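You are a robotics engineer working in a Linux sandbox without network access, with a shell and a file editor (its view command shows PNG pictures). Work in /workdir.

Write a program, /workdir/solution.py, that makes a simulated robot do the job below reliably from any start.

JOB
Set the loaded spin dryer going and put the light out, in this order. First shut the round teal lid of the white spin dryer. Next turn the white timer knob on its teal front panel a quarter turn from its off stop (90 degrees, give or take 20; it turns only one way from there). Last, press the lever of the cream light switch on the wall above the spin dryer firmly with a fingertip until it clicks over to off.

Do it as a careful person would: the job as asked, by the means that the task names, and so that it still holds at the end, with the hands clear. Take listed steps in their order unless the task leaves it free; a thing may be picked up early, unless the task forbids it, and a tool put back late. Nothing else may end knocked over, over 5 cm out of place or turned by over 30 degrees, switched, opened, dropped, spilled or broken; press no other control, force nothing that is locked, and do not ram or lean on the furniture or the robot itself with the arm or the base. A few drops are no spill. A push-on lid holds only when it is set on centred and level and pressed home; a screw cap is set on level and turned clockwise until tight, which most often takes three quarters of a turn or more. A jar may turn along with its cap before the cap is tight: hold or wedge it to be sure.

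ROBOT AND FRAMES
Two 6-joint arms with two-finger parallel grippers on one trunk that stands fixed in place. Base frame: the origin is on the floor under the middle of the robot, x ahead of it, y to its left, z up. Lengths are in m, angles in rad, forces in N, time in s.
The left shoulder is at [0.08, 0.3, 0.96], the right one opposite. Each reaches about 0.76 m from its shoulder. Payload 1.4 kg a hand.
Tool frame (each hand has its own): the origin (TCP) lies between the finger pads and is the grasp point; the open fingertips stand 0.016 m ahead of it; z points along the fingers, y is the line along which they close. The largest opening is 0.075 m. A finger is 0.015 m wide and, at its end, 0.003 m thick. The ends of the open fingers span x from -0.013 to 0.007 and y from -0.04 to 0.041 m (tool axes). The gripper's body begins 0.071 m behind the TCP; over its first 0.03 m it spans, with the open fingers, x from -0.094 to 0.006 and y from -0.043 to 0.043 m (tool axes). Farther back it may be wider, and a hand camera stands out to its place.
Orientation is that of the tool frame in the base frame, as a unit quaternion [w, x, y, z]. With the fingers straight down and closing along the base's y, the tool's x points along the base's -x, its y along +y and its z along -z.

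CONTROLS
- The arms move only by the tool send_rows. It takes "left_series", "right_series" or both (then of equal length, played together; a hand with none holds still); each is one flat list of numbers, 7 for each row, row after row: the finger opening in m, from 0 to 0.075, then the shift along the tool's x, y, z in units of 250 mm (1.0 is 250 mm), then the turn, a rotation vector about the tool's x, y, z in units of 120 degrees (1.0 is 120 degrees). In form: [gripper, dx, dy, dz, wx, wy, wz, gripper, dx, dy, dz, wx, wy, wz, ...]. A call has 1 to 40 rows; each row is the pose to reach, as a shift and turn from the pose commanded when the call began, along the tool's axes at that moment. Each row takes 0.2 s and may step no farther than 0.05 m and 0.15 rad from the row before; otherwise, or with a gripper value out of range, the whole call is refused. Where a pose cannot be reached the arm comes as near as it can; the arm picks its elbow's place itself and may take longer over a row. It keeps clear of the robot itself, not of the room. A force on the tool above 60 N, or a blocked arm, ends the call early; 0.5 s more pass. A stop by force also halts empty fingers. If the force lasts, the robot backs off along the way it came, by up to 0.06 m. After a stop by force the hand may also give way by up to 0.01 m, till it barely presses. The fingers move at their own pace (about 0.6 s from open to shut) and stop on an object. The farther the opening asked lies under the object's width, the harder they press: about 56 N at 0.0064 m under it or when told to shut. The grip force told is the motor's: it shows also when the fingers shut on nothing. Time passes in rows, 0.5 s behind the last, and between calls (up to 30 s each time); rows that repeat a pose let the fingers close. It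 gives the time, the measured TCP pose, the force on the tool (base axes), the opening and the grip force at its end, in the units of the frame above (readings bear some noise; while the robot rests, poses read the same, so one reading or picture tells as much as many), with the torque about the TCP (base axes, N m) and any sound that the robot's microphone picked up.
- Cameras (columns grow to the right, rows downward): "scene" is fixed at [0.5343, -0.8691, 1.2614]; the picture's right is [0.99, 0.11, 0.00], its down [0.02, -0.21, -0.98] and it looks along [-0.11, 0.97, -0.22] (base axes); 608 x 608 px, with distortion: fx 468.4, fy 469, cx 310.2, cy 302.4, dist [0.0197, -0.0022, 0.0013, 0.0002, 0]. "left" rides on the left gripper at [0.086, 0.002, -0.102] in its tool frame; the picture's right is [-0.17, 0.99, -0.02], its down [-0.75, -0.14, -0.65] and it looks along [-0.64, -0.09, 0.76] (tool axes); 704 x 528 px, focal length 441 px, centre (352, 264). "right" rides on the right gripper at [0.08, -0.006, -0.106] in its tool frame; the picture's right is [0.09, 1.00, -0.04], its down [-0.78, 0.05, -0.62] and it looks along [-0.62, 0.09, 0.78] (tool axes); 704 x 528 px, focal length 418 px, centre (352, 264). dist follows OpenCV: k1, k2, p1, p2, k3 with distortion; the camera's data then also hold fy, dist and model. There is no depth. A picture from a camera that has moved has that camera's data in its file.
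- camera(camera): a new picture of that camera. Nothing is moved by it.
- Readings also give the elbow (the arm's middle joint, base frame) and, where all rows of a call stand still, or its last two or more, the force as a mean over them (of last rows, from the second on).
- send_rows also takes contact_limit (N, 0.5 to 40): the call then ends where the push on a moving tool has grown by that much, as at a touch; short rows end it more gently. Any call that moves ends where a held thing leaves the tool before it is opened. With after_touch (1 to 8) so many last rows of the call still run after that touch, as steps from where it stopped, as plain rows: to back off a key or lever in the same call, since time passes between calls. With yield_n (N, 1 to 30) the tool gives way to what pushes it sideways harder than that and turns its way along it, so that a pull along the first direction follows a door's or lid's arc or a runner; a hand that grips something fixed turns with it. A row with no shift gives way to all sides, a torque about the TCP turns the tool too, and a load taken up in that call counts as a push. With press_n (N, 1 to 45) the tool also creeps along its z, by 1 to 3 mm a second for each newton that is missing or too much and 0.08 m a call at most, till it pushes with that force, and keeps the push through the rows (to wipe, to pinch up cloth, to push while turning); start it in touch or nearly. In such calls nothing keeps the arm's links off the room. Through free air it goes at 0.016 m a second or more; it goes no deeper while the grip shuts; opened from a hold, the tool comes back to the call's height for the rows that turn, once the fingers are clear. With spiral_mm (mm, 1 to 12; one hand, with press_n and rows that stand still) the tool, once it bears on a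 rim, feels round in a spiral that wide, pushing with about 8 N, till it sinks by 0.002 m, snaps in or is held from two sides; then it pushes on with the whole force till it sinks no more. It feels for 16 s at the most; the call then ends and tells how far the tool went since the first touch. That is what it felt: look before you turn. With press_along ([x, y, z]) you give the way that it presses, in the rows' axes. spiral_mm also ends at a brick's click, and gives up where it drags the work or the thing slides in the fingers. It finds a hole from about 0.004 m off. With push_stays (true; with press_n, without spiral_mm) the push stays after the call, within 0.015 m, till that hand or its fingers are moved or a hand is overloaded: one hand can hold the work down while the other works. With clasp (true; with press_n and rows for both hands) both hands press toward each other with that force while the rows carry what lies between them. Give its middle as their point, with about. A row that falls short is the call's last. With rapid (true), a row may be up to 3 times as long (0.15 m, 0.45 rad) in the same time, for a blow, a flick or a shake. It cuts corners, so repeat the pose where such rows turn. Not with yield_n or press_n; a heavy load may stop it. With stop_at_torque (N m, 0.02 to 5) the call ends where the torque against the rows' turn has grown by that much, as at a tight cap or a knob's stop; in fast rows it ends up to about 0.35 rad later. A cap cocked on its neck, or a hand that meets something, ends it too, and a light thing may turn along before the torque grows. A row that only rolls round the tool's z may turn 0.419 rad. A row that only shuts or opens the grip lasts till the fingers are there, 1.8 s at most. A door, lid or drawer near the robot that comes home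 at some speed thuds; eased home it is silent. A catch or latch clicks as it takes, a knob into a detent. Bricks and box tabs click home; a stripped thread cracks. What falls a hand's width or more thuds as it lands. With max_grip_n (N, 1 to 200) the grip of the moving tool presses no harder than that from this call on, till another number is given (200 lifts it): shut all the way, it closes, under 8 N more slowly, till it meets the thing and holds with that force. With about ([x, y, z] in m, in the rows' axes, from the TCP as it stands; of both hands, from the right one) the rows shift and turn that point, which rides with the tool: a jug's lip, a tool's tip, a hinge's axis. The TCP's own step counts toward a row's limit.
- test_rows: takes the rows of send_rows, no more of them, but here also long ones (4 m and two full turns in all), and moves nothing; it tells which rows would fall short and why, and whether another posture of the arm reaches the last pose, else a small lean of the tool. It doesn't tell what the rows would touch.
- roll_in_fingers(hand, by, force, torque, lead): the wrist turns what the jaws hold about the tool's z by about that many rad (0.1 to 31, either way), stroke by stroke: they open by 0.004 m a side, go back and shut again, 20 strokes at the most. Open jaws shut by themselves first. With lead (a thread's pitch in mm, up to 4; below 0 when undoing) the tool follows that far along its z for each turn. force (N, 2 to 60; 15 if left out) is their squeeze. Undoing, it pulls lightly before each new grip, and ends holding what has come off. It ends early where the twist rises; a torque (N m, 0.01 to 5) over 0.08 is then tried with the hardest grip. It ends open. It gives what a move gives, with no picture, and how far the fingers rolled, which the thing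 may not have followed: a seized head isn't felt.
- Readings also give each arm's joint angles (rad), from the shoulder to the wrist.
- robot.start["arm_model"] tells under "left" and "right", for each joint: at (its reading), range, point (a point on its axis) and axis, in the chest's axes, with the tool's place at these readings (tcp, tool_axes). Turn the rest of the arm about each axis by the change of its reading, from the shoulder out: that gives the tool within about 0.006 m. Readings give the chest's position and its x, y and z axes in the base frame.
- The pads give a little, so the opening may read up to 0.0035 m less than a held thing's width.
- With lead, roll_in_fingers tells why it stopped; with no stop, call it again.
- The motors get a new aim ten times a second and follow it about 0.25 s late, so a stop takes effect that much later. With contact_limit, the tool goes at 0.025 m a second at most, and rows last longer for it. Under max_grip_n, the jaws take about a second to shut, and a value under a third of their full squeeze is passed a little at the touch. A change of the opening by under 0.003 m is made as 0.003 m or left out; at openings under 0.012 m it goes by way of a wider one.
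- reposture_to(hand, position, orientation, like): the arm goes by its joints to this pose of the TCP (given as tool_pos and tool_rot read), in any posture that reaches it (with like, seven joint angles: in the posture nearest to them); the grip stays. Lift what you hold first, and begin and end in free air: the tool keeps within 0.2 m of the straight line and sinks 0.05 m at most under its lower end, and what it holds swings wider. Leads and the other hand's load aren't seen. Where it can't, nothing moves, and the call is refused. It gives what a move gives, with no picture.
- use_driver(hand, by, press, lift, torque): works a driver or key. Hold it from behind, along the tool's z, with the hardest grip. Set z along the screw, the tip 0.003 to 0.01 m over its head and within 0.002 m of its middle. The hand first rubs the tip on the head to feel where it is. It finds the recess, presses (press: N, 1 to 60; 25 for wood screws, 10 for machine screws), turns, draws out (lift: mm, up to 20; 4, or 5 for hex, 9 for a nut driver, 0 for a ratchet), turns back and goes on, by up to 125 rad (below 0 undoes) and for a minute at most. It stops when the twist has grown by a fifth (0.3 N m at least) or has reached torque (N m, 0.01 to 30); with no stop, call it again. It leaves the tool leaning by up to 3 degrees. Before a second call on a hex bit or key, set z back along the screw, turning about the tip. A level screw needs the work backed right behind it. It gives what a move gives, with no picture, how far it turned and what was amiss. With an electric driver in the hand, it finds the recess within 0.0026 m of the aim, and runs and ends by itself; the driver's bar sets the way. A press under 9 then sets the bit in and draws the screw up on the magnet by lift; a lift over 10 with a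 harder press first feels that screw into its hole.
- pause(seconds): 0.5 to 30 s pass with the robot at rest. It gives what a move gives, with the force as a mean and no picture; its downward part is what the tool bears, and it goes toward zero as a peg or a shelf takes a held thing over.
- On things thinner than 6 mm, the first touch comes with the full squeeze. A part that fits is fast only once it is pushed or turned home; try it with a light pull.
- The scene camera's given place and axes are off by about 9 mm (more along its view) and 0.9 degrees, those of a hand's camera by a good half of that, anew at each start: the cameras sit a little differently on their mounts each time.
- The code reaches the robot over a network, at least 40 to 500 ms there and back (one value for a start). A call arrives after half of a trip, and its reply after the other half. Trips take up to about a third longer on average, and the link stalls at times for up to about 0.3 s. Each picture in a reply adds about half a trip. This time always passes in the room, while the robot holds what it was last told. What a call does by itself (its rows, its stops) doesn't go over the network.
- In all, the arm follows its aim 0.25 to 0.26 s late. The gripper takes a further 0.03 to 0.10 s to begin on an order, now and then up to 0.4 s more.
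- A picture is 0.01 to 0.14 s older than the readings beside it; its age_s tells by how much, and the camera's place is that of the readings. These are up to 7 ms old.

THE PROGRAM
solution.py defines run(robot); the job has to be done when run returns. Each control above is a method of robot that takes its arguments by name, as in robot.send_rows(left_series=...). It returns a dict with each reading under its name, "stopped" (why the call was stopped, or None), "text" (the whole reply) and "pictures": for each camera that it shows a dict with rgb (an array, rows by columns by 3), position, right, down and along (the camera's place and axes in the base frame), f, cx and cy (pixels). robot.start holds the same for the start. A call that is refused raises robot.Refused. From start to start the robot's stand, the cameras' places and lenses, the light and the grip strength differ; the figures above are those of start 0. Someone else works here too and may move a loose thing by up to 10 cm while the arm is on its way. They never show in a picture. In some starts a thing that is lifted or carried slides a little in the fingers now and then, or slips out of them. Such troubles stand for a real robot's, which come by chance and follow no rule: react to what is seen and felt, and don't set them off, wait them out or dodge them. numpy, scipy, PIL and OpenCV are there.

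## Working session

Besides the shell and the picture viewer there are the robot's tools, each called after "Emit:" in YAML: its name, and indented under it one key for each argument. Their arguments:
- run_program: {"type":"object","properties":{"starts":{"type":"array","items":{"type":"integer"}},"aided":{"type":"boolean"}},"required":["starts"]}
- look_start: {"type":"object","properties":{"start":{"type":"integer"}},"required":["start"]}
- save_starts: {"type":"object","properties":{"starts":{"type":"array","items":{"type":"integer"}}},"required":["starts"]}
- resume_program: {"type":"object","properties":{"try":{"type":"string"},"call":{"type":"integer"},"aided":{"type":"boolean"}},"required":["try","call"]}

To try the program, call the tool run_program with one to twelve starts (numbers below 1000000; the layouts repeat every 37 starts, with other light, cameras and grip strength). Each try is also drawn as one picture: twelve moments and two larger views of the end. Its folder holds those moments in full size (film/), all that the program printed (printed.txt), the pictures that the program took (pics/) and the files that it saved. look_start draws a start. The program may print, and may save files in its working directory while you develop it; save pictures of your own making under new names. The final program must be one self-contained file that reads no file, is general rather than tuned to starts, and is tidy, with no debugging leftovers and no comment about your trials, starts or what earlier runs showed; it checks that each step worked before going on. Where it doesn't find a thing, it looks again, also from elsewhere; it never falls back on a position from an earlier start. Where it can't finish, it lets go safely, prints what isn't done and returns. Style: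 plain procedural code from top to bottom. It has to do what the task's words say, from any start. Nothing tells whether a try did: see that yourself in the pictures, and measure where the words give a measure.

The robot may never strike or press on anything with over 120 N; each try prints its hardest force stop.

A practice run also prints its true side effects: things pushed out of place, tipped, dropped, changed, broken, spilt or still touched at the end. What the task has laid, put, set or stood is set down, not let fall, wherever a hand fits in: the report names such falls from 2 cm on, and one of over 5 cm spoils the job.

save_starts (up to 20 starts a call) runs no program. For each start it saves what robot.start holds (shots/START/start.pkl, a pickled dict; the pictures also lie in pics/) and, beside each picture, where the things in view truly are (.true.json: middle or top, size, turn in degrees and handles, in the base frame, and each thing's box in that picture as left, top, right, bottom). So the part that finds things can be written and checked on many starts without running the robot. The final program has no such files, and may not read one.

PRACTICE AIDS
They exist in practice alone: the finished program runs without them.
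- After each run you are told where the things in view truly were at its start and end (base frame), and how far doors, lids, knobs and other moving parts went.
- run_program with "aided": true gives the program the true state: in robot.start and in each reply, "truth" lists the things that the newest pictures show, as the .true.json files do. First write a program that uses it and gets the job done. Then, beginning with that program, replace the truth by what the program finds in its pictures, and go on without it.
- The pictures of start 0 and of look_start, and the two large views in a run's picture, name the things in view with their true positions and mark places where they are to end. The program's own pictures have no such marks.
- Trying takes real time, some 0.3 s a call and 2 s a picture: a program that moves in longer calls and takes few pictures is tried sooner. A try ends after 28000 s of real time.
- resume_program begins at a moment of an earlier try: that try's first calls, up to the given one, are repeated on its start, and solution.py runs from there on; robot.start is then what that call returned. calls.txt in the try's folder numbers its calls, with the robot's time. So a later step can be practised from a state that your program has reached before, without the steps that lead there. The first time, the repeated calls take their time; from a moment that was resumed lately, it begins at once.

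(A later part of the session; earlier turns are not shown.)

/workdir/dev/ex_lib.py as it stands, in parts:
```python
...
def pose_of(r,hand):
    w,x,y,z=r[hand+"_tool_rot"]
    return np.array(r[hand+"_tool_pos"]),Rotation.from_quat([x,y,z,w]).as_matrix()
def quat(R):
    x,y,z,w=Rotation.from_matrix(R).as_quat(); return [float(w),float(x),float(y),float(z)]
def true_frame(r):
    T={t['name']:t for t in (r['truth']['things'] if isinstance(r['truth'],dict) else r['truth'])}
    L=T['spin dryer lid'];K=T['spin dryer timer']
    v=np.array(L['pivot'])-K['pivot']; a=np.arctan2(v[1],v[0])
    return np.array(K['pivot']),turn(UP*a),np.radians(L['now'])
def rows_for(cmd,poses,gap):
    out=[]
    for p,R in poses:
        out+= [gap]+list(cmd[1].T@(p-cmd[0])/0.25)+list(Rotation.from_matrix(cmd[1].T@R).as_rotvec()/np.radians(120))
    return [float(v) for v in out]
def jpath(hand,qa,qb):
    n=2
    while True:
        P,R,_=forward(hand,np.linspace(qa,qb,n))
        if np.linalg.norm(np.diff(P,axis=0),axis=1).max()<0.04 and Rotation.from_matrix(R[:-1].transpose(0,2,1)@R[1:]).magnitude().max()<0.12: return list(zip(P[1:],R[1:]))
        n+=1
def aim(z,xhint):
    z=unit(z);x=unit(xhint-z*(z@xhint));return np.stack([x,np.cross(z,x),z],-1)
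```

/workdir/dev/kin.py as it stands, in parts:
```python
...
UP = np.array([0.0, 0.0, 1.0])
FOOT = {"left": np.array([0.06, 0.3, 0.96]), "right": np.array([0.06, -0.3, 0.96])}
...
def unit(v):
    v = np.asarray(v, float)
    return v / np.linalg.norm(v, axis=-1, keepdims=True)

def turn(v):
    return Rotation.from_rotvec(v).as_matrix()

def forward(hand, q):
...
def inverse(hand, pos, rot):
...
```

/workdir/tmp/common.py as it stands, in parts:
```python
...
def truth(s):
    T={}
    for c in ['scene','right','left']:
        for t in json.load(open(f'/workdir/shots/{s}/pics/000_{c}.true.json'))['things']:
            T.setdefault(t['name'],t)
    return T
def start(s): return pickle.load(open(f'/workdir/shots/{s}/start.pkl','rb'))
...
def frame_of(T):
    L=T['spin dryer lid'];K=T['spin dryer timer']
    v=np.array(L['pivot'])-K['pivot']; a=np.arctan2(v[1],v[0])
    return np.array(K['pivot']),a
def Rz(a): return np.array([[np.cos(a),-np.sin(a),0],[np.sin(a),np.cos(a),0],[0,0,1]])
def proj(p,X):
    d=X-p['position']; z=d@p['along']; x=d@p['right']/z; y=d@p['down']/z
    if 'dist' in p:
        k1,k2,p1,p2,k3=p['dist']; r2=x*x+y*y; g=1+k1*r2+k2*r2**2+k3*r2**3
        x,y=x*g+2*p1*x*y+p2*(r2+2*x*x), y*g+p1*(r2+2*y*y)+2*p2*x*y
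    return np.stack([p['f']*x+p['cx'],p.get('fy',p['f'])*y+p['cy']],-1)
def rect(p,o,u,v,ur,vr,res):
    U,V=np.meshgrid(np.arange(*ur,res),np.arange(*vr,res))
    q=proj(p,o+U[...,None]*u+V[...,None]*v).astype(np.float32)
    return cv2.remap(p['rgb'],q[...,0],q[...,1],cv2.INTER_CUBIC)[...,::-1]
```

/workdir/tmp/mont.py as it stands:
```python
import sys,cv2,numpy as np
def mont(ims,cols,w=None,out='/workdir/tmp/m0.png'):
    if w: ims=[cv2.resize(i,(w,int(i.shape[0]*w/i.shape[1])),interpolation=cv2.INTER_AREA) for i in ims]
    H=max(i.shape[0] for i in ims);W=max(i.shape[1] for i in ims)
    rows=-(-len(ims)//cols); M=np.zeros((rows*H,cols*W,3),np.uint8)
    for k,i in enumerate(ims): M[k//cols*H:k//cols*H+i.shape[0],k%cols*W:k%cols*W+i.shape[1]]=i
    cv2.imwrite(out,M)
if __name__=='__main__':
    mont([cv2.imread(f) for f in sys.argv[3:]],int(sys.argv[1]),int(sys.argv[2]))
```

View /workdir/tmp/m0.png

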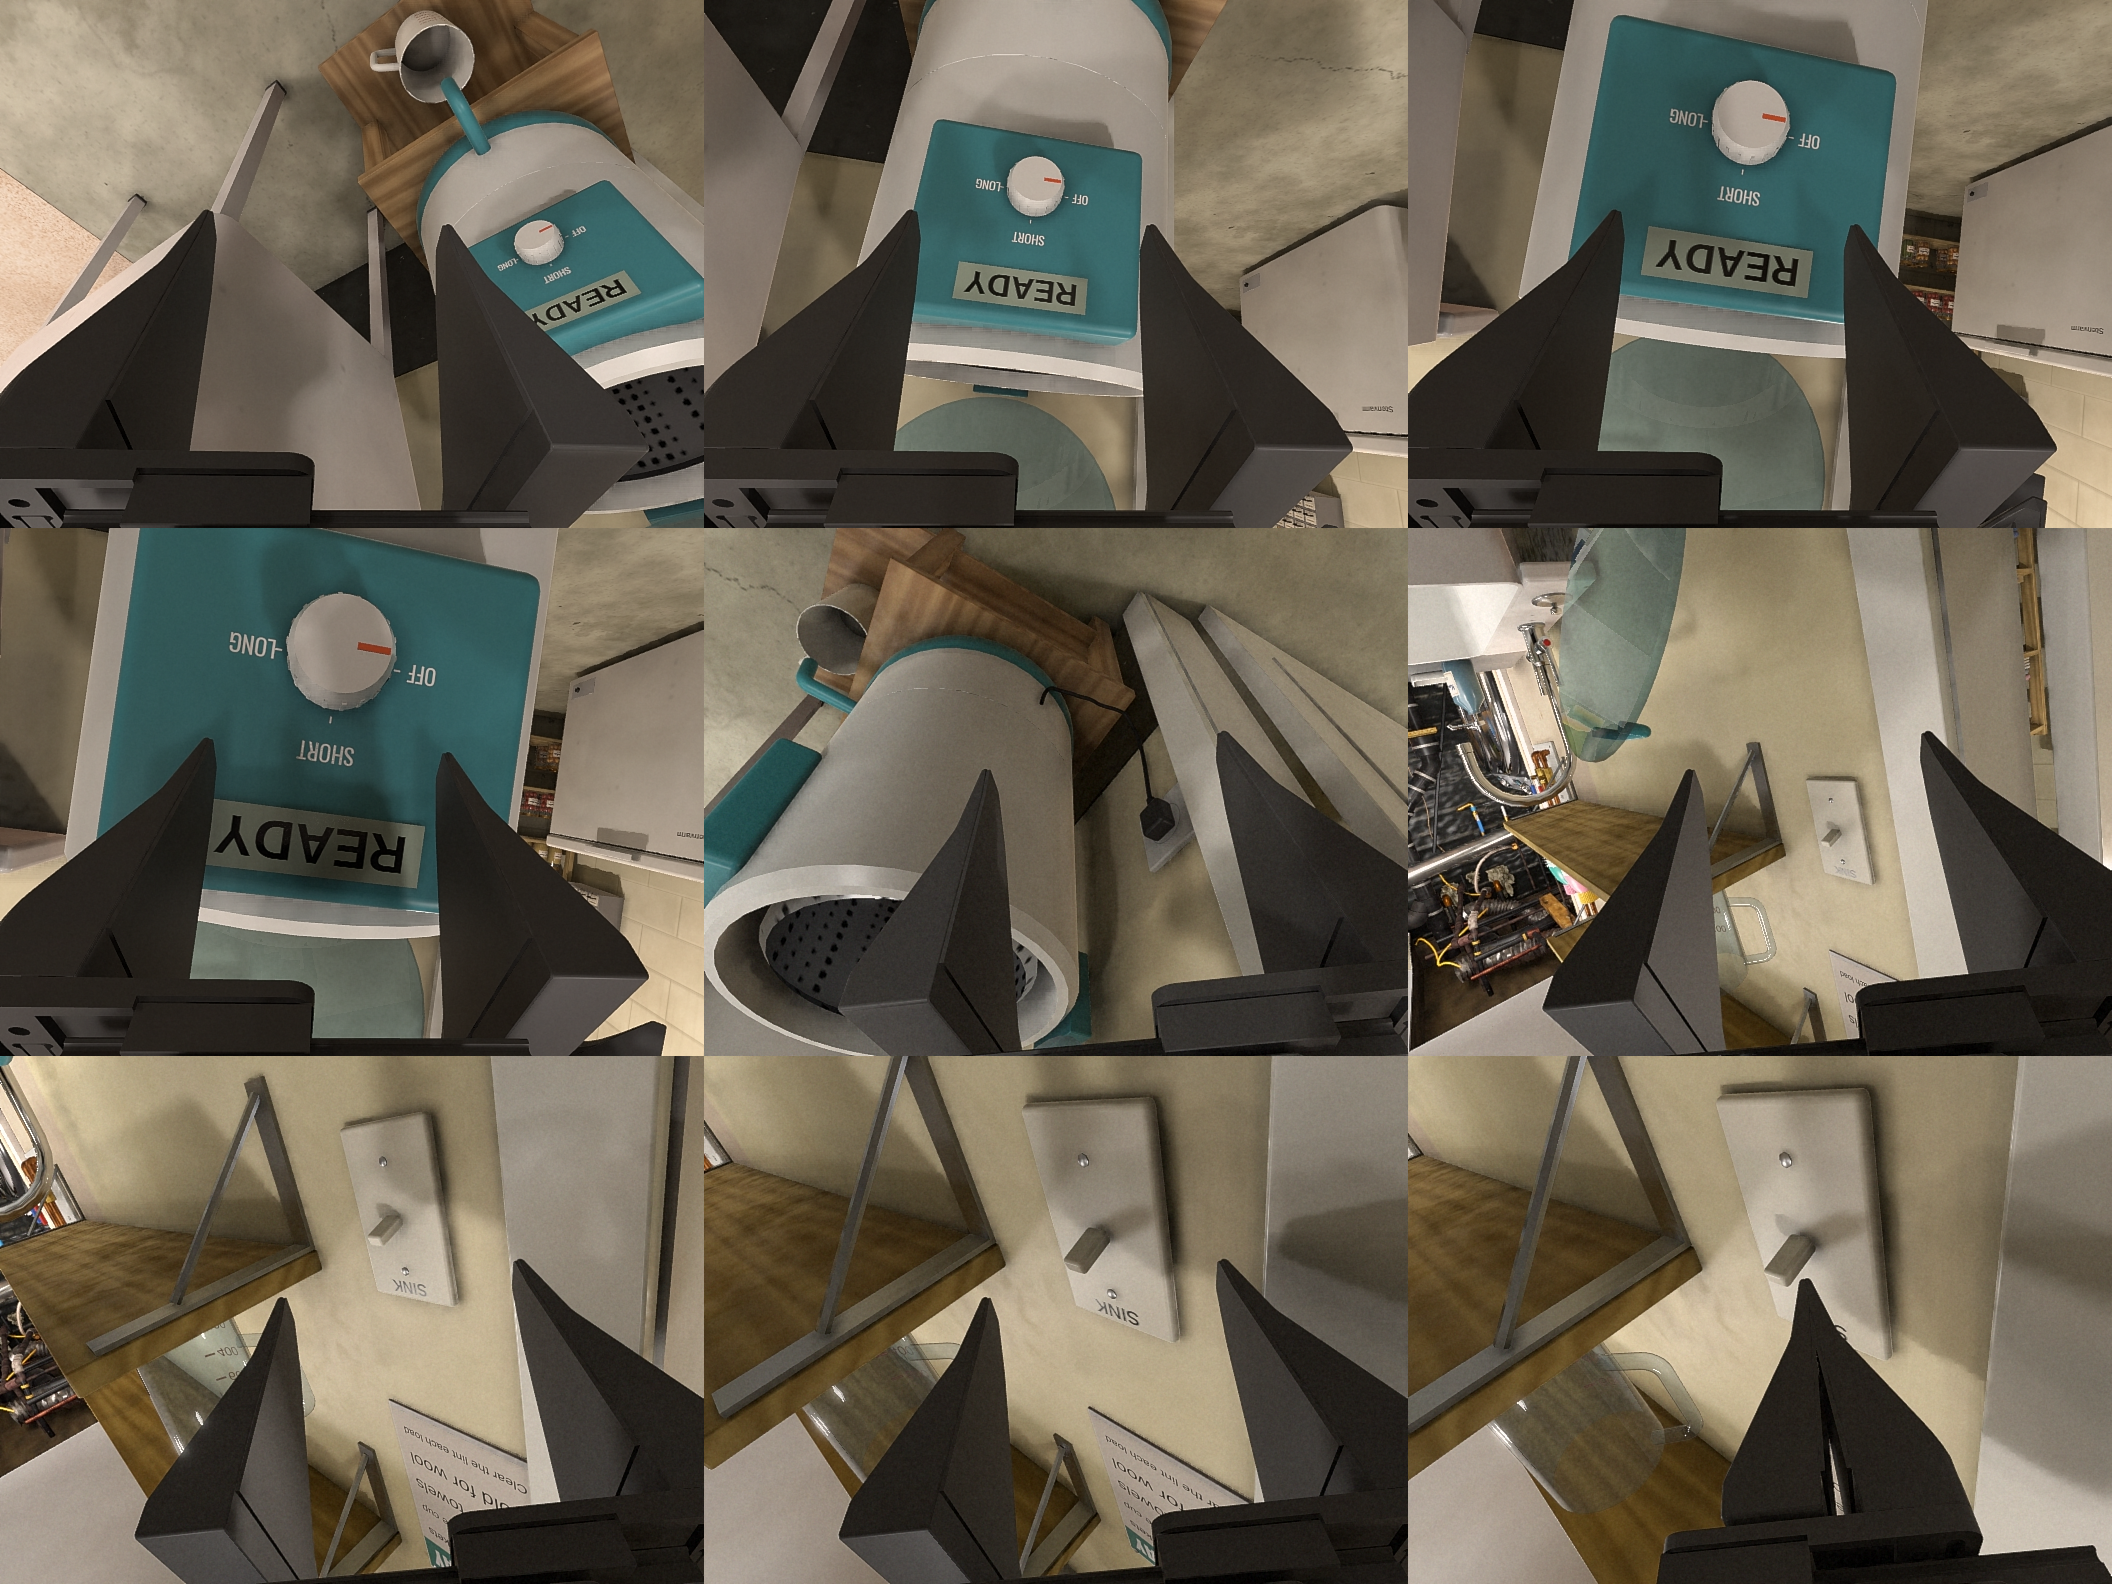

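```bash
cd /workdir/tmp && ls .. ../dev && python3 -c "
from common import *
from scipy.optimize import least_squares
def tri(obs,dry=False):
    P=[(start(s)['pictures']['scene'],frame_of(truth(s)),np.array(uv)) for s,uv in obs]
    f=lambda X:np.concatenate([proj(p,(o+Rz(a)@X) if dry else X)-uv for p,(o,a),uv in P])
    r=least_squares(f,[0.2,0,0.5]); return r.x,r.fun
k=608/528
print('bar front-left top',tri([(0,(226,335)),(6,(363,376)),(4,(862-608,1002-608)),(8,(1425-1216,1583-1216))]))
print('bar front-left bot',tri([(6,(363,404)),(4,(862-608,1025-608)),(0,(227,357))]))
print('bar front-right top',tri([(0,(20,553)),(7,(327,567)),(15,(322*k,(908-528)*k))]))
print('shelf front-left top',tri([(0,(416,176)),(2,(1602-1216,186)),(3,(387,803-608)),(7,(950-608,1383-1216)),(4,(996-608,806-608))],True))
print('sink back-left top',tri([(2,(1745-1216,377)),(7,(1093-608,1563-1216)),(4,(1153-608,1005-608)),(3,(553,1007-608))],True))
print('sink front-left top',tri([(0,(416,575)),(3,(468,1150-608)),(4,(1077-608,1155-608)),(8,(1650-1216,1770-1216))],True))
print('mast top',tri([(0,(35,108)),(6,(131,1338-1216)),(7,(648-608,1365-1216)),(3,(14,760-608))]))
print('head',tri([(6,(145,1260-1216)),(7,(672-608,1275-1216)),(3,(40,672-608))]))
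"
python3 - <<'E'
from common import *
# hand seen from the side, rectified in the tool's x-z plane and y-z plane
from scipy.spatial.transform import Rotation
ims=[]
for s,ax in [(0,0),(16,0),(24,0),(6,1),(15,1),(27,0)]:
    d=start(s);p=d['pictures']['scene'];w,x,y,z=d['right_tool_rot'];R=Rotation.from_quat([x,y,z,w]).as_matrix();o=np.array(d['right_tool_pos'])
    im=rect(p,o,R[:,ax],R[:,2],(-.15,.15),(-.3,.05),.0005)[:700,:600]
    im=np.ascontiguousarray((255*(im/255.)**0.55).astype(np.uint8))
    for g in range(0,700,100): cv2.line(im,(0,g),(600,g),(0,0,255),1); cv2.line(im,(g,0),(g,700),(0,0,255),1)
    ims.append(im)
from mont import mont; mont(ims,3)
E
```

```text
..:
dev
pics
runs
shots
solution.py
start0
tmp

../dev:
ex1.py
ex_lib.py
kin.py
bar front-left top (array([0.1588, 0.4376, 0.8597]), array([ 6.883 ,  1.9051, -2.3246, -0.5114,  1.5965, -0.2671, -4.9639, -0.9   ]))
bar front-left bot (array([0.1307, 0.4711, 0.7752]), array([-2.2988, -1.5334,  2.0699, -0.9266,  0.8711,  2.8338]))
bar front-right top (array([ 0.1435, -0.4305,  0.8579]), array([-0.9376, -1.4287,  2.0153, -2.1372, -0.6987,  5.7552]))
shelf front-left top (array([0.2229, 0.0471, 0.6183]), array([  4.4695,   7.0223,  -1.3672,  -5.1417,  -3.272 , -13.2872,   6.5404,   7.0677,  -5.2524,   4.2631]))
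sink back-left top (array([ 0.4837, -0.2792,  0.1307]), array([ 0.8598, -5.147 ,  1.9452,  8.0299, -1.8795,  4.7387,  0.5445, -7.4732]))
sink front-left top (array([-0.1651, -0.2894,  0.175 ]), array([  9.9256,  -2.2358,  -2.8065, -14.3271,  -0.7698,  13.9053,  -8.8837,   4.0284]))
mast top (array([-0.0671,  0.0099,  1.4066]), array([  8.0477,  10.6922,  -4.271 ,   2.4231,   4.1308,   5.7915,  -8.1564, -17.5792]))
head (array([-0.0105,  0.0336,  1.5332]), array([  2.8379,   5.2085,   4.1173,   7.3795,  -4.0918, -12.2775]))
```

View /workdir/tmp/m0.png

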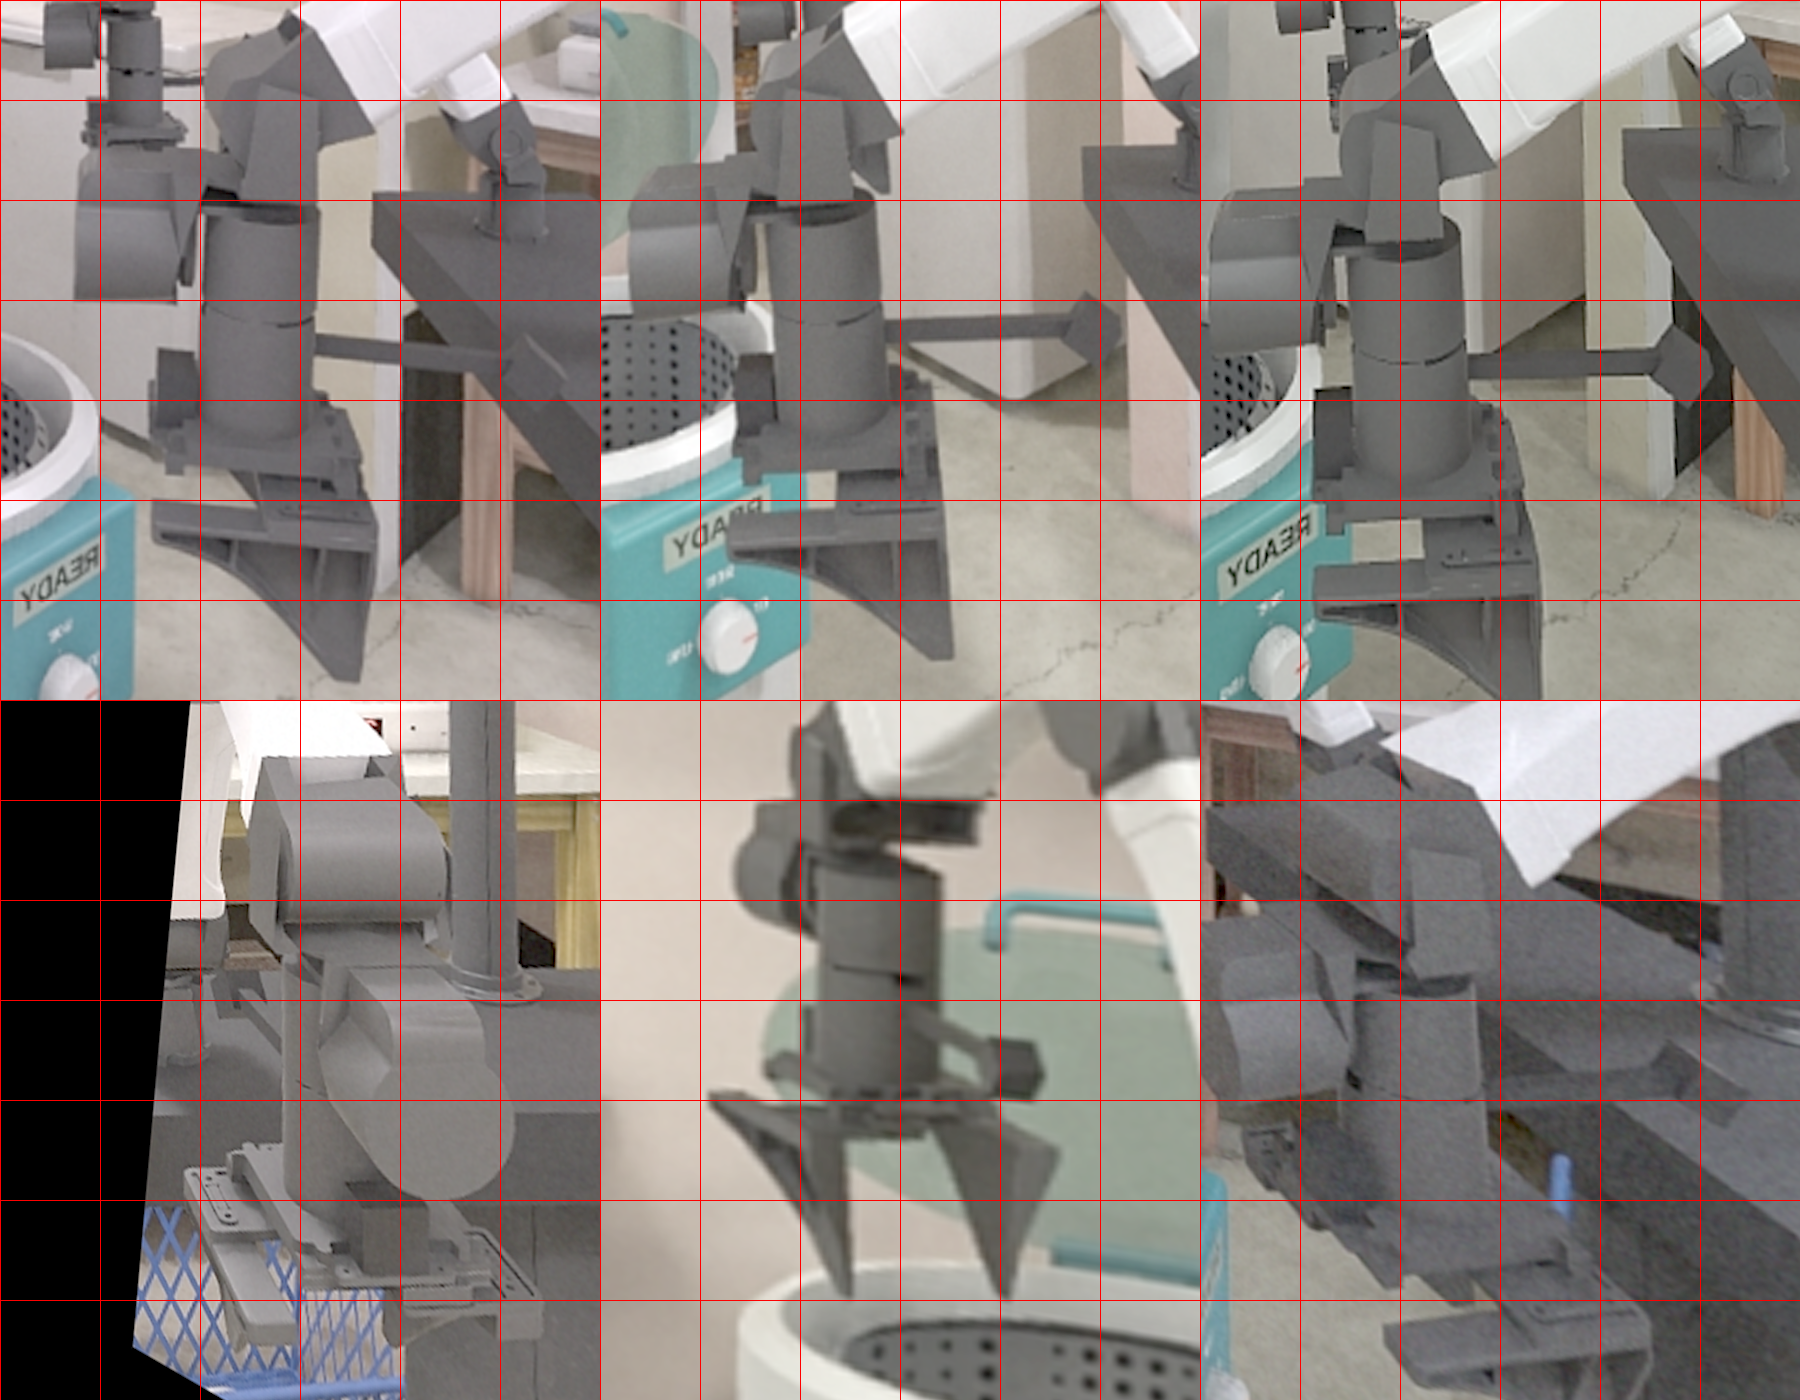

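```bash
cd /workdir/dev && cat > col.py <<'E'
DRUM_X, DRUM_R, DRUM_TOP = 0.195, 0.168, 0.14
HINGE = np.array([0.36, 0.0, 0.145])
LID_MID, LID_R = 0.165, 0.15
WALL_X = 0.413

def body(hand, q, gap):
    pos, rot, (shoulder, elbow, knuckle, wrist, x0) = forward(hand, q)
    local = [(0.092, 0, -0.112, 0.025), (0.04, 0, -0.12, 0.012), (-0.044, 0, -0.11, 0.03), (-0.044, 0, -0.165, 0.03)]
    for s in (-1, 1):
        y = gap / 2
        local += [(-0.003, s * (y + 0.002), 0.010, 0.006), (-0.025, s * (y + 0.004), -0.012, 0.006), (0, s * (y + 0.008), -0.02, 0.007),
                  (-0.05, s * (y + 0.008), -0.037, 0.008), (-0.088, s * (y + 0.018), -0.055, 0.008), (0, s * (y + 0.03), -0.06, 0.01),
                  (-0.04, s * (y + 0.03), -0.06, 0.01), (-0.088, s * 0.036, -0.08, 0.01), (0, s * 0.036, -0.08, 0.01)]
    local = np.array(local)
    pts = [pos[..., None, :] + local[:, :3] @ np.swapaxes(rot, -1, -2)]
    arm = [wrist - 0.06 * x0] + [elbow + t * (knuckle - elbow) for t in (0, 0.25, 0.5, 0.75, 1)] + [0.3 * shoulder + 0.7 * elbow]
    return np.concatenate(pts + [np.stack(arm, -2)], -2), np.r_[local[:, 3], [0.04] * len(arm)]

def box_distance(p, low, high):
    d = np.maximum(np.asarray(low) - p, p - np.asarray(high))
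    return np.linalg.norm(np.maximum(d, 0), axis=-1) + np.minimum(d.max(-1), 0)

def can_distance(radial, axial):
    return np.hypot(np.maximum(radial, 0), np.maximum(axial, 0)) + np.minimum(np.maximum(radial, axial), 0)

def lid_axes(a):
    return np.array([[-np.cos(a), 0, np.sin(a)], [0, 1, 0], [np.sin(a), 0, np.cos(a)]])

def clearances(hand, q, gap, o, D, lid):
    pts, radii = body(hand, q, gap)
    p = (pts - o) @ D
    l = (p - HINGE) @ lid_axes(lid).T
    parts = {
        "bar": box_distance(pts, (-0.14, -0.45, 0.80), (0.16, 0.45, 0.88)),
        "trunk": box_distance(pts, (-0.12, -0.09, 0.0), (0.09, 0.09, 1.7)),
        "wall": np.minimum(WALL_X - p[..., 0], box_distance(p, (WALL_X - 0.02, 0.21, -1), (1, 0.30, 2))),
        "shelf": np.minimum(box_distance(p, (0.2, -1, 0.58), (1, 0.065, 1.2)), box_distance(p, (0.33, 0.0, 0.49), (1, 0.05, 0.6))),
        "sink": box_distance(p, (-0.18, -1, -1), (1, -0.27, 0.22)),
        "drum": np.minimum(can_distance(np.hypot(p[..., 0] - DRUM_X, p[..., 1]) - DRUM_R, p[..., 2] - DRUM_TOP),
                           box_distance(p, (0, -0.083, -0.05), (0.08, 0.083, 0.105))),
        "lid": np.minimum(can_distance(np.hypot(l[..., 0] - LID_MID, l[..., 1]) - LID_R, abs(l[..., 2]) - 0.005),
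                          box_distance(l, (0.288, -0.042, 0), (0.302, 0.042, 0.034)))}
    return {k: v - radii for k, v in parts.items()}
E
cat > /workdir/tmp/feas.py <<'E'
from common import *
for f in ['kin','ex_lib','col']: exec(open(f'/workdir/dev/{f}.py').read())
def best(hand,o,D,span,top=1):
    tilt,az,roll=np.meshgrid(np.radians(np.arange(0,56,5)),np.radians(np.arange(-180,180,10)),np.radians([0,180]),indexing='ij')
    tilt,az,roll=tilt.ravel(),az.ravel(),roll.ravel()
    R0=np.array([aim(np.array([np.cos(t),0,-np.sin(t)]),-UP)@turn(UP*r) for t,r in zip(tilt,roll)])
    ang=az[:,None]+np.radians(np.linspace(-span/2,span/2,7))
    R=D@turn((ang[...,None]*[1,0,0]).reshape(-1,3)).reshape(*ang.shape,3,3)@R0[:,None]
    P=o+D@[-0.014,0,0]-R@[-0.003,0,0.007]
    q,m=inverse(hand,P,R)
    q2,m2=inverse(hand,P-0.03*R[...,2],R)
    c=clearances(hand,q,0.06,o,D,0)
    c['drum'][...,[4,13]]=1; c['drum'][...,[5,14]]+=0.01
    cl=np.min([v.min(-1) for v in c.values()],0).min(-1)
    m=np.minimum(m,m2).min(-1)
    sc=np.minimum(np.minimum(m/0.15,cl/0.015),1)-tilt*0.3
    i=sc.argmax()
    return '%5.2f t%2d a%4d r%3d m%5.2f c%6.3f'%(sc[i],round(np.degrees(tilt[i])),round(np.degrees(az[i])),np.degrees(roll[i]),m[i],cl[i])
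for s in range(37):
    o,a=frame_of(truth(s));D=Rz(a)
    h='left' if a>1.2 else 'right'
    print('%2d'%s,h[0],best(h,o,D,96),'|',best(h,o,D,50),'|',best(h,o,D,34))
E
cd /workdir/tmp && python3 feas.py
```

```text
 0 r  0.87 t25 a  30 r  0 m 0.18 c 0.026 |  0.90 t20 a  30 r  0 m 0.20 c 0.028 |  0.90 t20 a  20 r  0 m 0.18 c 0.028
 1 r  0.90 t20 a  30 r  0 m 0.16 c 0.028 |  0.92 t15 a  30 r  0 m 0.16 c 0.031 |  0.92 t15 a  20 r  0 m 0.15 c 0.031
 2 r  0.92 t15 a  40 r  0 m 0.17 c 0.031 |  0.95 t10 a  40 r  0 m 0.17 c 0.033 |  0.95 t10 a  30 r  0 m 0.16 c 0.033
 3 r  0.84 t30 a  20 r  0 m 0.15 c 0.017 |  0.87 t25 a  20 r  0 m 0.22 c 0.026 |  0.90 t20 a  30 r  0 m 0.16 c 0.028
 4 l  0.76 t35 a -30 r180 m 0.14 c 0.027 |  0.87 t25 a -30 r180 m 0.21 c 0.030 |  0.90 t20 a -40 r180 m 0.17 c 0.031
 5 r  0.35 t30 a  30 r  0 m 0.08 c 0.017 |  0.87 t25 a  40 r  0 m 0.18 c 0.026 |  0.87 t25 a  30 r  0 m 0.19 c 0.026
 6 l  0.58 t40 a -30 r180 m 0.12 c 0.025 |  0.90 t20 a -40 r180 m 0.15 c 0.031 |  0.90 t20 a -40 r180 m 0.20 c 0.031
 7 r  0.84 t30 a  20 r  0 m 0.21 c 0.017 |  0.87 t25 a  10 r  0 m 0.16 c 0.026 |  0.90 t20 a  30 r  0 m 0.16 c 0.028
 8 r  0.87 t25 a  10 r  0 m 0.16 c 0.026 |  0.90 t20 a  10 r  0 m 0.18 c 0.028 |  0.90 t20 a   0 r  0 m 0.17 c 0.028
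 9 r  0.87 t25 a  20 r  0 m 0.20 c 0.026 |  0.90 t20 a  10 r  0 m 0.16 c 0.028 |  0.92 t15 a  40 r  0 m 0.15 c 0.031
10 r -0.21 t35 a  30 r  0 m-0.00 c 0.008 |  0.87 t25 a  40 r  0 m 0.15 c 0.026 |  0.87 t25 a  30 r  0 m 0.23 c 0.026
11 r  0.87 t25 a  30 r  0 m 0.15 c 0.026 |  0.90 t20 a  30 r  0 m 0.17 c 0.028 |  0.90 t20 a  20 r  0 m 0.16 c 0.028
12 r  0.84 t30 a  10 r  0 m 0.20 c 0.017 |  0.90 t20 a  30 r  0 m 0.15 c 0.028 |  0.90 t20 a  30 r  0 m 0.18 c 0.028
13 r  0.78 t30 a  30 r  0 m 0.14 c 0.017 |  0.90 t20 a  40 r  0 m 0.18 c 0.028 |  0.90 t20 a  30 r  0 m 0.16 c 0.028
14 r  0.84 t30 a  20 r  0 m 0.19 c 0.017 |  0.87 t25 a  20 r  0 m 0.18 c 0.026 |  0.87 t25 a  10 r  0 m 0.17 c 0.026
15 r -0.92 t45 a  30 r  0 m 0.03 c-0.010 |  0.84 t30 a  40 r  0 m 0.18 c 0.017 |  0.87 t25 a  40 r  0 m 0.20 c 0.026
16 r  0.90 t20 a  30 r  0 m 0.16 c 0.028 |  0.92 t15 a  30 r  0 m 0.17 c 0.031 |  0.92 t15 a  20 r  0 m 0.16 c 0.031
17 r  0.35 t35 a  30 r  0 m 0.09 c 0.008 |  0.90 t20 a  40 r  0 m 0.20 c 0.028 |  0.90 t20 a  30 r  0 m 0.21 c 0.028
18 r  0.35 t35 a  30 r  0 m 0.14 c 0.008 |  0.84 t30 a  30 r  0 m 0.26 c 0.017 |  0.87 t25 a  40 r  0 m 0.20 c 0.026
19 r  0.35 t35 a  20 r  0 m 0.16 c 0.008 |  0.84 t30 a  30 r  0 m 0.16 c 0.017 |  0.84 t30 a  20 r  0 m 0.15 c 0.017
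20 r  0.35 t35 a  30 r  0 m 0.19 c 0.008 |  0.84 t30 a  20 r  0 m 0.18 c 0.017 |  0.87 t25 a  40 r  0 m 0.19 c 0.026
21 r -0.36 t40 a  30 r  0 m-0.02 c-0.001 |  0.84 t30 a  40 r  0 m 0.18 c 0.017 |  0.87 t25 a  50 r  0 m 0.15 c 0.026
22 r  0.87 t25 a  20 r  0 m 0.18 c 0.026 |  0.90 t20 a  20 r  0 m 0.20 c 0.028 |  0.90 t20 a  10 r  0 m 0.19 c 0.028
23 r  0.84 t30 a  20 r  0 m 0.21 c 0.017 |  0.87 t25 a  20 r  0 m 0.21 c 0.026 |  0.87 t25 a  10 r  0 m 0.20 c 0.026
24 r  0.87 t25 a  30 r  0 m 0.24 c 0.026 |  0.90 t20 a  20 r  0 m 0.19 c 0.028 |  0.90 t20 a  10 r  0 m 0.17 c 0.028
25 r  0.84 t30 a  30 r  0 m 0.17 c 0.017 |  0.87 t25 a  30 r  0 m 0.18 c 0.026 |  0.87 t25 a  20 r  0 m 0.17 c 0.026
26 l  0.61 t40 a -30 r180 m 0.12 c 0.025 |  0.87 t25 a -30 r180 m 0.21 c 0.030 |  0.90 t20 a -40 r180 m 0.18 c 0.031
27 r  0.35 t35 a  30 r  0 m 0.14 c 0.008 |  0.84 t30 a  30 r  0 m 0.17 c 0.017 |  0.84 t30 a  20 r  0 m 0.15 c 0.017
28 r  0.87 t25 a  30 r  0 m 0.20 c 0.026 |  0.90 t20 a  20 r  0 m 0.15 c 0.028 |  0.90 t20 a  20 r  0 m 0.21 c 0.028
29 r  0.90 t20 a  30 r  0 m 0.20 c 0.028 |  0.92 t15 a  30 r  0 m 0.19 c 0.031 |  0.92 t15 a  20 r  0 m 0.18 c 0.031
30 r  0.87 t25 a  20 r  0 m 0.19 c 0.026 |  0.90 t20 a  20 r  0 m 0.21 c 0.028 |  0.90 t20 a  10 r  0 m 0.20 c 0.028
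31 r  0.84 t30 a  30 r  0 m 0.21 c 0.017 |  0.87 t25 a  30 r  0 m 0.22 c 0.026 |  0.87 t25 a  20 r  0 m 0.20 c 0.026
32 l  0.79 t40 a -30 r180 m 0.16 c 0.025 |  0.87 t25 a -30 r180 m 0.21 c 0.030 |  0.90 t20 a -40 r180 m 0.18 c 0.031
33 r  0.35 t35 a  30 r  0 m 0.13 c 0.008 |  0.84 t30 a  30 r  0 m 0.18 c 0.017 |  0.84 t30 a  20 r  0 m 0.16 c 0.017
34 r  0.87 t25 a  30 r  0 m 0.16 c 0.026 |  0.90 t20 a  30 r  0 m 0.21 c 0.028 |  0.90 t20 a  20 r  0 m 0.20 c 0.028
35 r  0.90 t20 a  30 r  0 m 0.21 c 0.028 |  0.92 t15 a  20 r  0 m 0.15 c 0.031 |  0.92 t15 a  20 r  0 m 0.20 c 0.031
36 r  0.92 t15 a  30 r  0 m 0.15 c 0.031 |  0.92 t15 a  10 r  0 m 0.17 c 0.031 |  0.94 t10 a  40 r  0 m 0.15 c 0.033
```

```bash
cd /workdir/tmp && sed -e 's/np.radians(\[0,180\])/np.radians([0])/; s/for s in range(37)/for s in [4,6,26,32]/' feas.py > feas2.py && sed -i 's/    return .%5.2f t/    print(np.degrees(q[i,[0,3,6]]).round(),{k:v[i].min().round(3) for k,v in c.items()})\n&/' feas2.py && python3 feas2.py | sed 's/np.float64//g'
```

```text
[[ -13.   79.  134.  -90.   64. -103.]
 [  -9.   53.  117.    4.   53. -108.]
 [  -6.   82.   52.   81.   45. -101.]] {'bar': (0.056), 'trunk': (0.186), 'wall': (0.403), 'shelf': (0.302), 'sink': (0.115), 'drum': (-0.001), 'lid': (0.05)}
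[[ -11.   59.  133.  -42.   59. -109.]
 [  -9.   53.  117.    4.   53. -108.]
 [  -7.   63.   90.   44.   48. -105.]] {'bar': (0.108), 'trunk': (0.186), 'wall': (0.405), 'shelf': (0.302), 'sink': (0.161), 'drum': (-0.001), 'lid': (0.05)}
[[ -13.   78.  134.  -88.   64. -104.]
 [ -12.   62.  135.  -52.   60. -108.]
 [ -10.   54.  127.  -18.   56. -109.]] {'bar': (0.057), 'trunk': (0.186), 'wall': (0.403), 'shelf': (0.307), 'sink': (0.232), 'drum': (-0.001), 'lid': (0.051)}
 4 l -0.48 t40 a -20 r  0 m-0.04 c-0.001 | -0.29 t40 a -20 r  0 m-0.01 c-0.001 | -0.29 t40 a -50 r  0 m-0.01 c-0.001
[[ -17.   82.  140.  -98.   62. -105.]
 [ -11.   50.  126.   -1.   48. -109.]
 [  -7.   75.   67.   73.   40. -101.]] {'bar': (0.021), 'trunk': (0.166), 'wall': (0.394), 'shelf': (0.281), 'sink': (0.111), 'drum': (-0.01), 'lid': (0.042)}
[[ -14.   52.  126.   -2.   54. -116.]
 [ -11.   58.  103.   35.   48. -111.]
 [  -9.   74.   71.   71.   44. -105.]] {'bar': (0.121), 'trunk': (0.174), 'wall': (0.41), 'shelf': (0.292), 'sink': (0.122), 'drum': (-0.001), 'lid': (0.049)}
[[ -12.   55.  110.   25.   50. -112.]
 [ -11.   63.   91.   49.   46. -108.]
 [  -9.   76.   67.   74.   44. -104.]] {'bar': (0.117), 'trunk': (0.182), 'wall': (0.412), 'shelf': (0.292), 'sink': (0.118), 'drum': (-0.001), 'lid': (0.049)}
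 6 l -1.40 t45 a -20 r  0 m-0.17 c-0.010 | -0.88 t40 a   0 r  0 m-0.10 c-0.001 | -0.29 t40 a  10 r  0 m 0.00 c-0.001
[[ -18.   79.  133.  -85.   66. -107.]
 [ -14.   55.  115.    8.   53. -112.]
 [ -10.   85.   49.   84.   44. -103.]] {'bar': (0.057), 'trunk': (0.174), 'wall': (0.403), 'shelf': (0.299), 'sink': (0.116), 'drum': (-0.001), 'lid': (0.05)}
[[ -14.   54.  119.   -1.   54. -112.]
 [ -12.   61.   94.   39.   49. -108.]
 [ -10.   81.   56.   78.   45. -103.]] {'bar': (0.108), 'trunk': (0.176), 'wall': (0.41), 'shelf': (0.299), 'sink': (0.121), 'drum': (-0.001), 'lid': (0.049)}
[[ -13.   55.  112.   12.   52. -111.]
 [ -12.   61.   94.   39.   49. -108.]
 [ -11.   73.   70.   65.   46. -105.]] {'bar': (0.123), 'trunk': (0.179), 'wall': (0.412), 'shelf': (0.299), 'sink': (0.136), 'drum': (-0.001), 'lid': (0.05)}
26 l -0.80 t40 a -20 r  0 m-0.09 c-0.001 | -0.38 t40 a   0 r  0 m-0.03 c-0.001 | -0.29 t40 a   0 r  0 m 0.01 c-0.001
[[ -16.   81.  134.  -93.   60. -103.]
 [ -11.   53.  118.    2.   48. -108.]
 [  -8.   84.   49.   82.   40. -101.]] {'bar': (0.05), 'trunk': (0.18), 'wall': (0.394), 'shelf': (0.286), 'sink': (0.11), 'drum': (-0.01), 'lid': (0.042)}
[[ -14.   56.  118.    0.   54. -114.]
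 [ -11.   63.   93.   39.   48. -110.]
 [ -10.   82.   54.   79.   44. -104.]] {'bar': (0.105), 'trunk': (0.178), 'wall': (0.41), 'shelf': (0.297), 'sink': (0.122), 'drum': (-0.001), 'lid': (0.049)}
[[ -13.   56.  111.   13.   52. -113.]
 [ -11.   63.   93.   39.   48. -110.]
 [ -10.   74.   69.   65.   45. -106.]] {'bar': (0.121), 'trunk': (0.181), 'wall': (0.412), 'shelf': (0.297), 'sink': (0.137), 'drum': (-0.001), 'lid': (0.05)}
32 l -0.92 t45 a -20 r  0 m-0.08 c-0.010 | -0.57 t40 a   0 r  0 m-0.05 c-0.001 | -0.32 t40 a   0 r  0 m-0.02 c-0.001
```

```bash
cd /workdir/dev && cat > ex2.py <<'E'
def things(r):
    return {t['name']:t for t in (r['truth']['things'] if isinstance(r['truth'],dict) else r['truth'])}
def run(robot):
    r=robot.start
    o,D,lid=true_frame(r)
    log=[];cmd={};gaps={'left':.075,'right':.075}
    def show(h,r,tag=''):
        pm,Rm=pose_of(r,h);T=things(r)
        extra=[l for l in r['text'].split('\n') if not l.startswith(('left_','right_','chest','time'))]
        print(tag,'t',r['time_s'],'pos',(pm-o)@D,'err',(pm-cmd[h][0])@D,np.degrees(Rotation.from_matrix(Rm@cmd[h][1].T).as_rotvec()@D).round(1),'F',(r[h+'_contact_force']@D).round(1),'M',(r[h+'_moment']@D).round(2),'g',r[h+'_finger_gap'],r[h+'_gripper_force'],r['stopped'],[T[k]['now'] if k in T else None for k in ['spin dryer lid','spin dryer timer','sink light switch']],extra,[k for k in r if 'sound' in k])
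    def send(h,poses,gap=None,tag='',**kw):
        if gap is not None: gaps[h]=gap
        for i in range(0,len(poses),25):
            r=robot.send_rows(**{h+'_series':rows_for(cmd[h],poses[i:i+25],gaps[h])},**kw); cmd[h]=poses[i:i+25][-1]
            show(h,r,tag)
        return r
    def go(h,p,R,gap=None,tag=''):
        qb,m=inverse(h,p,R)
        assert m>0,(tag,qb)
        return send(h,jpath(h,inverse(h,*cmd[h])[0],qb),gap,tag)
    def pic(*cs):
        for c in cs: log.append((robot.pause(seconds=.5),robot.camera(camera=c)))
    def tuck(h,yaw=None):
        go(h,*forward(h,[inverse(h,*cmd[h])[0][0] if yaw is None else yaw,-.6,2.2,1.0,0,0])[:2],tag='tuck')
    for h in ['left','right']:
        p,R=pose_of(r,h);p=p+[0,0,0.02]
        r=robot.reposture_to(hand=h,position=p.tolist(),orientation=quat(R)); cmd[h]=(p,R)
        tuck(h)
    pic('scene','left','right')
    h='left'
    def hook(a,overlap,psi=.5,th=.4):
        L=lid_axes(a).T;e=np.array([np.sin(psi),np.cos(psi),0]);n=UP
        z=-e*np.cos(th)+n*np.sin(th);b=e*np.sin(th)+n*np.cos(th)
        p=np.array([LID_MID,0,0])+(LID_R-overlap)*e+0.028*n-b*.0375-z*.016
        z,y=D@L@z,D@L@b
        return o+D@(HINGE+L@p),np.stack([np.cross(y,z),y,z],-1)
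    go(h,*hook(lid-.15,-.07),tag='prehook');pic('left')
    go(h,*hook(lid,-.05),tag='prehook');pic('left')
    send(h,[hook(lid,v) for v in np.linspace(-.05,.035,7)],tag='in');pic('left','scene')
    aa=np.linspace(lid,.6,5)
    for a,b in zip(aa,aa[1:]): send(h,[hook(v,.035) for v in np.linspace(a,b,6)],tag='arc%.1f'%np.degrees(b))
    send(h,[hook(.62,v) for v in np.linspace(.035,-.07,5)],tag='out');pic('left')
    tuck(h)
    def press(a):
        tip=o+D@(HINGE+lid_axes(a).T@[.255,.05,.003]);u=unit((tip-FOOT[h])*[1,1,0])
        R=aim(u*.6-UP,-u);return tip-R@[-.003,0,.016],R
    go(h,*press(.95),gap=0,tag='above')
    aa=np.radians([54,30,20,10,5,2,0,-2,-4,-6,-8])
    for a,b in zip(aa,aa[1:]):
        r=send(h,[press(v) for v in np.linspace(a,b,6)],tag='press%.1f'%np.degrees(b))
        if r['stopped']: return
    pic('left','scene')
    go(h,*press(.4),tag='up');tuck(h);pic('scene')
    h='right'
    def knob(a,back):
        R=D@turn([a,0,0])@aim(np.array([np.cos(.5),0,-np.sin(.5)]),-UP)
        return o+D@[-.014,0,0]-R@[-.003,0,.007+back],R
    go(h,*knob(0.1,.12),tag='pre');pic('right')
    go(h,*knob(0.1,.05),tag='pre');pic('right')
    send(h,[knob(0.1,b) for b in np.linspace(.05,0,5)],gap=.06,tag='in');pic('right')
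    send(h,[knob(0.1,0)]*5,gap=0,tag='grip',max_grip_n=30);pic('right')
    aa=np.linspace(.1,.9,5)
    for a,b in zip(aa,aa[1:]): send(h,[knob(v,0) for v in np.linspace(a,b,4)],tag='turn%.1f'%np.degrees(b-.1))
    pic('right')
    send(h,[knob(0.9,0)]*4,gap=0.06,tag='open')
    show(h,robot.pause(seconds=10))
    send(h,[knob(v,0) for v in np.linspace(.9,.1,9)],tag='back')
    send(h,[knob(0.1,0)]*5,gap=0,tag='grip')
    for a,b in zip(aa,aa[1:]): send(h,[knob(v,0) for v in np.linspace(a,b,4)],tag='turn%.1f'%np.degrees(b-.1))
    send(h,[knob(0.9,0)]*4,gap=0.075,tag='open')
    go(h,*knob(0.9,.05));pic('right');go(h,*knob(0.1,.12));pic('right');tuck(h)
    show(h,robot.pause(seconds=30))
    h='left'
    S=o+D@[.408,.14,.575];u=unit((S-FOOT[h])*[1,1,0]);R=aim(u-UP*.2,-UP)
    def sw(out,up): return S+D@[-.014,0,up]+u*(.014-out)/(u@D[:,0])-R@[.003,0,.016],R
    tuck(h,np.arctan2(u[1],u[0]))
    go(h,*sw(.08,.03),tag='sw');pic('left');go(h,*sw(.03,.03),tag='sw');pic('left')
    for d in [.01,.005,0,-.005,-.01,.005]: go(h,*sw(d,.03),tag='sw%.3f'%d)
    pic('left')
    for d in [.02,.015,.01,.005,0,-.005,-.01,-.015,-.02]: go(h,*sw(.005,d),tag='dn%.3f'%d)
    pic('left');go(h,*sw(.03,0));go(h,*sw(.03,.03));pic('left','scene')
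    pickle.dump(log,open('log.pkl','wb'))
E
cat kin.py col.py ex_lib.py ex2.py > ../solution.py
```

```text
(no output)
```

Emit:
run_program:
  starts: [24]
  aided: true

```text
start 24: the program crashed; ended at 33 s after 29 calls; force stops 0; side effects: none; picture: runs/005_start24/film.png
truly, at the start (base frame, m): spin dryer lid middle [0.772, 0.179, 0.984], turned to 86.1 degrees (shut 0.0, open 88.0); spin dryer timer middle [0.528, -0.073, 0.673], turned to 0.0 degrees (shut 0.0, open 180.0); sink light switch middle [0.711, 0.318, 1.252], turned to 36.0 degrees (shut 0.0, open 36.0); spin dryer plug middle [0.687, 0.35, 0.618], turned -44.0 degrees; spin dryer basket middle [0.671, 0.075, 0.625], turned to 0.0 degrees (shut 0.0, open 360.0)
truly, at the end (base frame, m): spin dryer lid middle [0.689, 0.093, 0.909], turned to 35.9 degrees (shut 0.0, open 88.0); spin dryer timer middle [0.528, -0.073, 0.673], turned to 0.0 degrees (shut 0.0, open 180.0); sink light switch middle [0.711, 0.318, 1.252], turned to 36.0 degrees (shut 0.0, open 36.0)
truly, parts that move: spin dryer lid turns from 0 (shut) to 88 (open) degrees: 86.1 at the start, 35.9 to 86.1 on the way, 35.9 at the end; spin dryer timer turns from 0 (shut) to 180 (open) degrees: 0 at the start, 0 to 0 on the way, 0 at the end; sink light switch turns from 0 (shut) to 36 (open) degrees: 36 at the start, 36 to 36 on the way, 36 at the end; spin dryer basket turns from 0 (shut) to 360 (open) degrees: 0 at the start, 0 to 0 on the way, 0 at the end
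1 None [86.1, 0.0, 36.0] ["left joints allow a turn about the tool's z of: [1.571, -2.443]"] []
prehook t 13.9 pos [0.3294 0.1767 0.4097] err [-0.0001  0.0011  0.0052] [-0.2 -1.   0.1] F [-8.4  6.4 -4.7] M [-0.06 -0.13  0.03] g 0.075 0.1 None [86.1, 0.0, 36.0] ["left joints allow a turn about the tool's z of: [1.571, -2.443]"] []
in t 17.1 pos [0.3308 0.1038 0.3664] err [-0.0015  0.0028  0.0026] [ 0.2 -0.2 -0.2] F [-5.3  5.8 -2.2] M [ 0.01  0.02 -0.02] g 0.075 0.0 None [86.1, 0.0, 36.0] ["left joints allow a turn about the tool's z of: [1.571, -2.443]"] []
arc73.2 t 21.4 pos [0.2949 0.1044 0.3502] err [ 0.0109  0.0034 -0.0019] [-0.2  0.1  1.8] F [ 5.2 -4.5  2.4] M [ 0.02  0.24 -0.11] g 0.075 0.0 None [78.2, 0.0, 36.0] ["left joints allow a turn about the tool's z of: [1.571, -2.443]"] []
arc60.2 t 23.2 pos [0.2516 0.1054 0.3331] err [0.012  0.0043 0.0033] [-1.1 -0.4  2.4] F [ 3.7 -2.7  1.2] M [-0.05  0.18 -0.1 ] g 0.075 0.1 None [64.4, 0.0, 36.0] ["left joints allow a turn about the tool's z of: [1.396, -2.618]"] []
arc47.3 t 25.1 pos [0.2081 0.1041 0.3123] err [0.0068 0.0031 0.0141] [-1.9 -0.3  1.3] F [ 1.9 -2.1  0.5] M [-0.08 -0.01 -0.04] g 0.075 0.1 None [50.9, 0.0, 36.0] ["left joints allow a turn about the tool's z of: [1.047, -2.793]"] []
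arc34.4 t 26.9 pos [0.1803 0.109  0.2804] err [0.0092 0.0079 0.0216] [-4.  -0.6  3.1] F [-0.1  4.6  3.9] M [-0.15  0.01 -0.22] g 0.075 0.1 None [38.5, 0.0, 36.0] ["left joints allow a turn about the tool's z of: [0.873, -2.967]"] []
out t 28.5 pos [0.1331 0.1914 0.2871] err [ 0.0007 -0.0018 -0.0047] [0.8 0.1 0.3] F [ 1.2 -5.  -5.1] M [ 0.09  0.01 -0.02] g 0.075 0.1 None [35.9, 0.0, 36.0] ["left joints allow a turn about the tool's z of: [0.349, -2.269]"] []
tuck t 33.1 pos [-0.018   0.3981  0.3253] err [ 0.0009 -0.0005 -0.0036] [ 0.5 -0.4 -0.1] F [-1.7  1.7 -4.6] M [-0.04 -0.11  0.03] g 0.075 0.0 None [35.9, 0.0, 36.0] ["left joints allow a turn about the tool's z of: [2.269, -2.269]"] []
Traceback (most recent call last):
  File "solution.py", line 167, in run
    go(h,*press(.95),gap=0,tag='above')
    ~~^^^^^^^^^^^^^^^^^^^^^^^^^^^^^^^^^
  File "solution.py", line 139, in go
    assert m>0,(tag,qb)
           ^^^
AssertionError: ('above', array([-0.2924,  1.0166,  0.24  ,  1.3446, -0.    , -0.    ]))
```

```bash
cd /workdir/dev && sed -i "s/R=aim(u\*.6-UP,-u)/R=aim(u*(0.9+max(a,0)*.9)-UP,-u)/; s/startswith(('left_','right_'/startswith(('left','right'/" ex2.py && cat kin.py col.py ex_lib.py ex2.py > ../solution.py
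```

```text
(no output)
```

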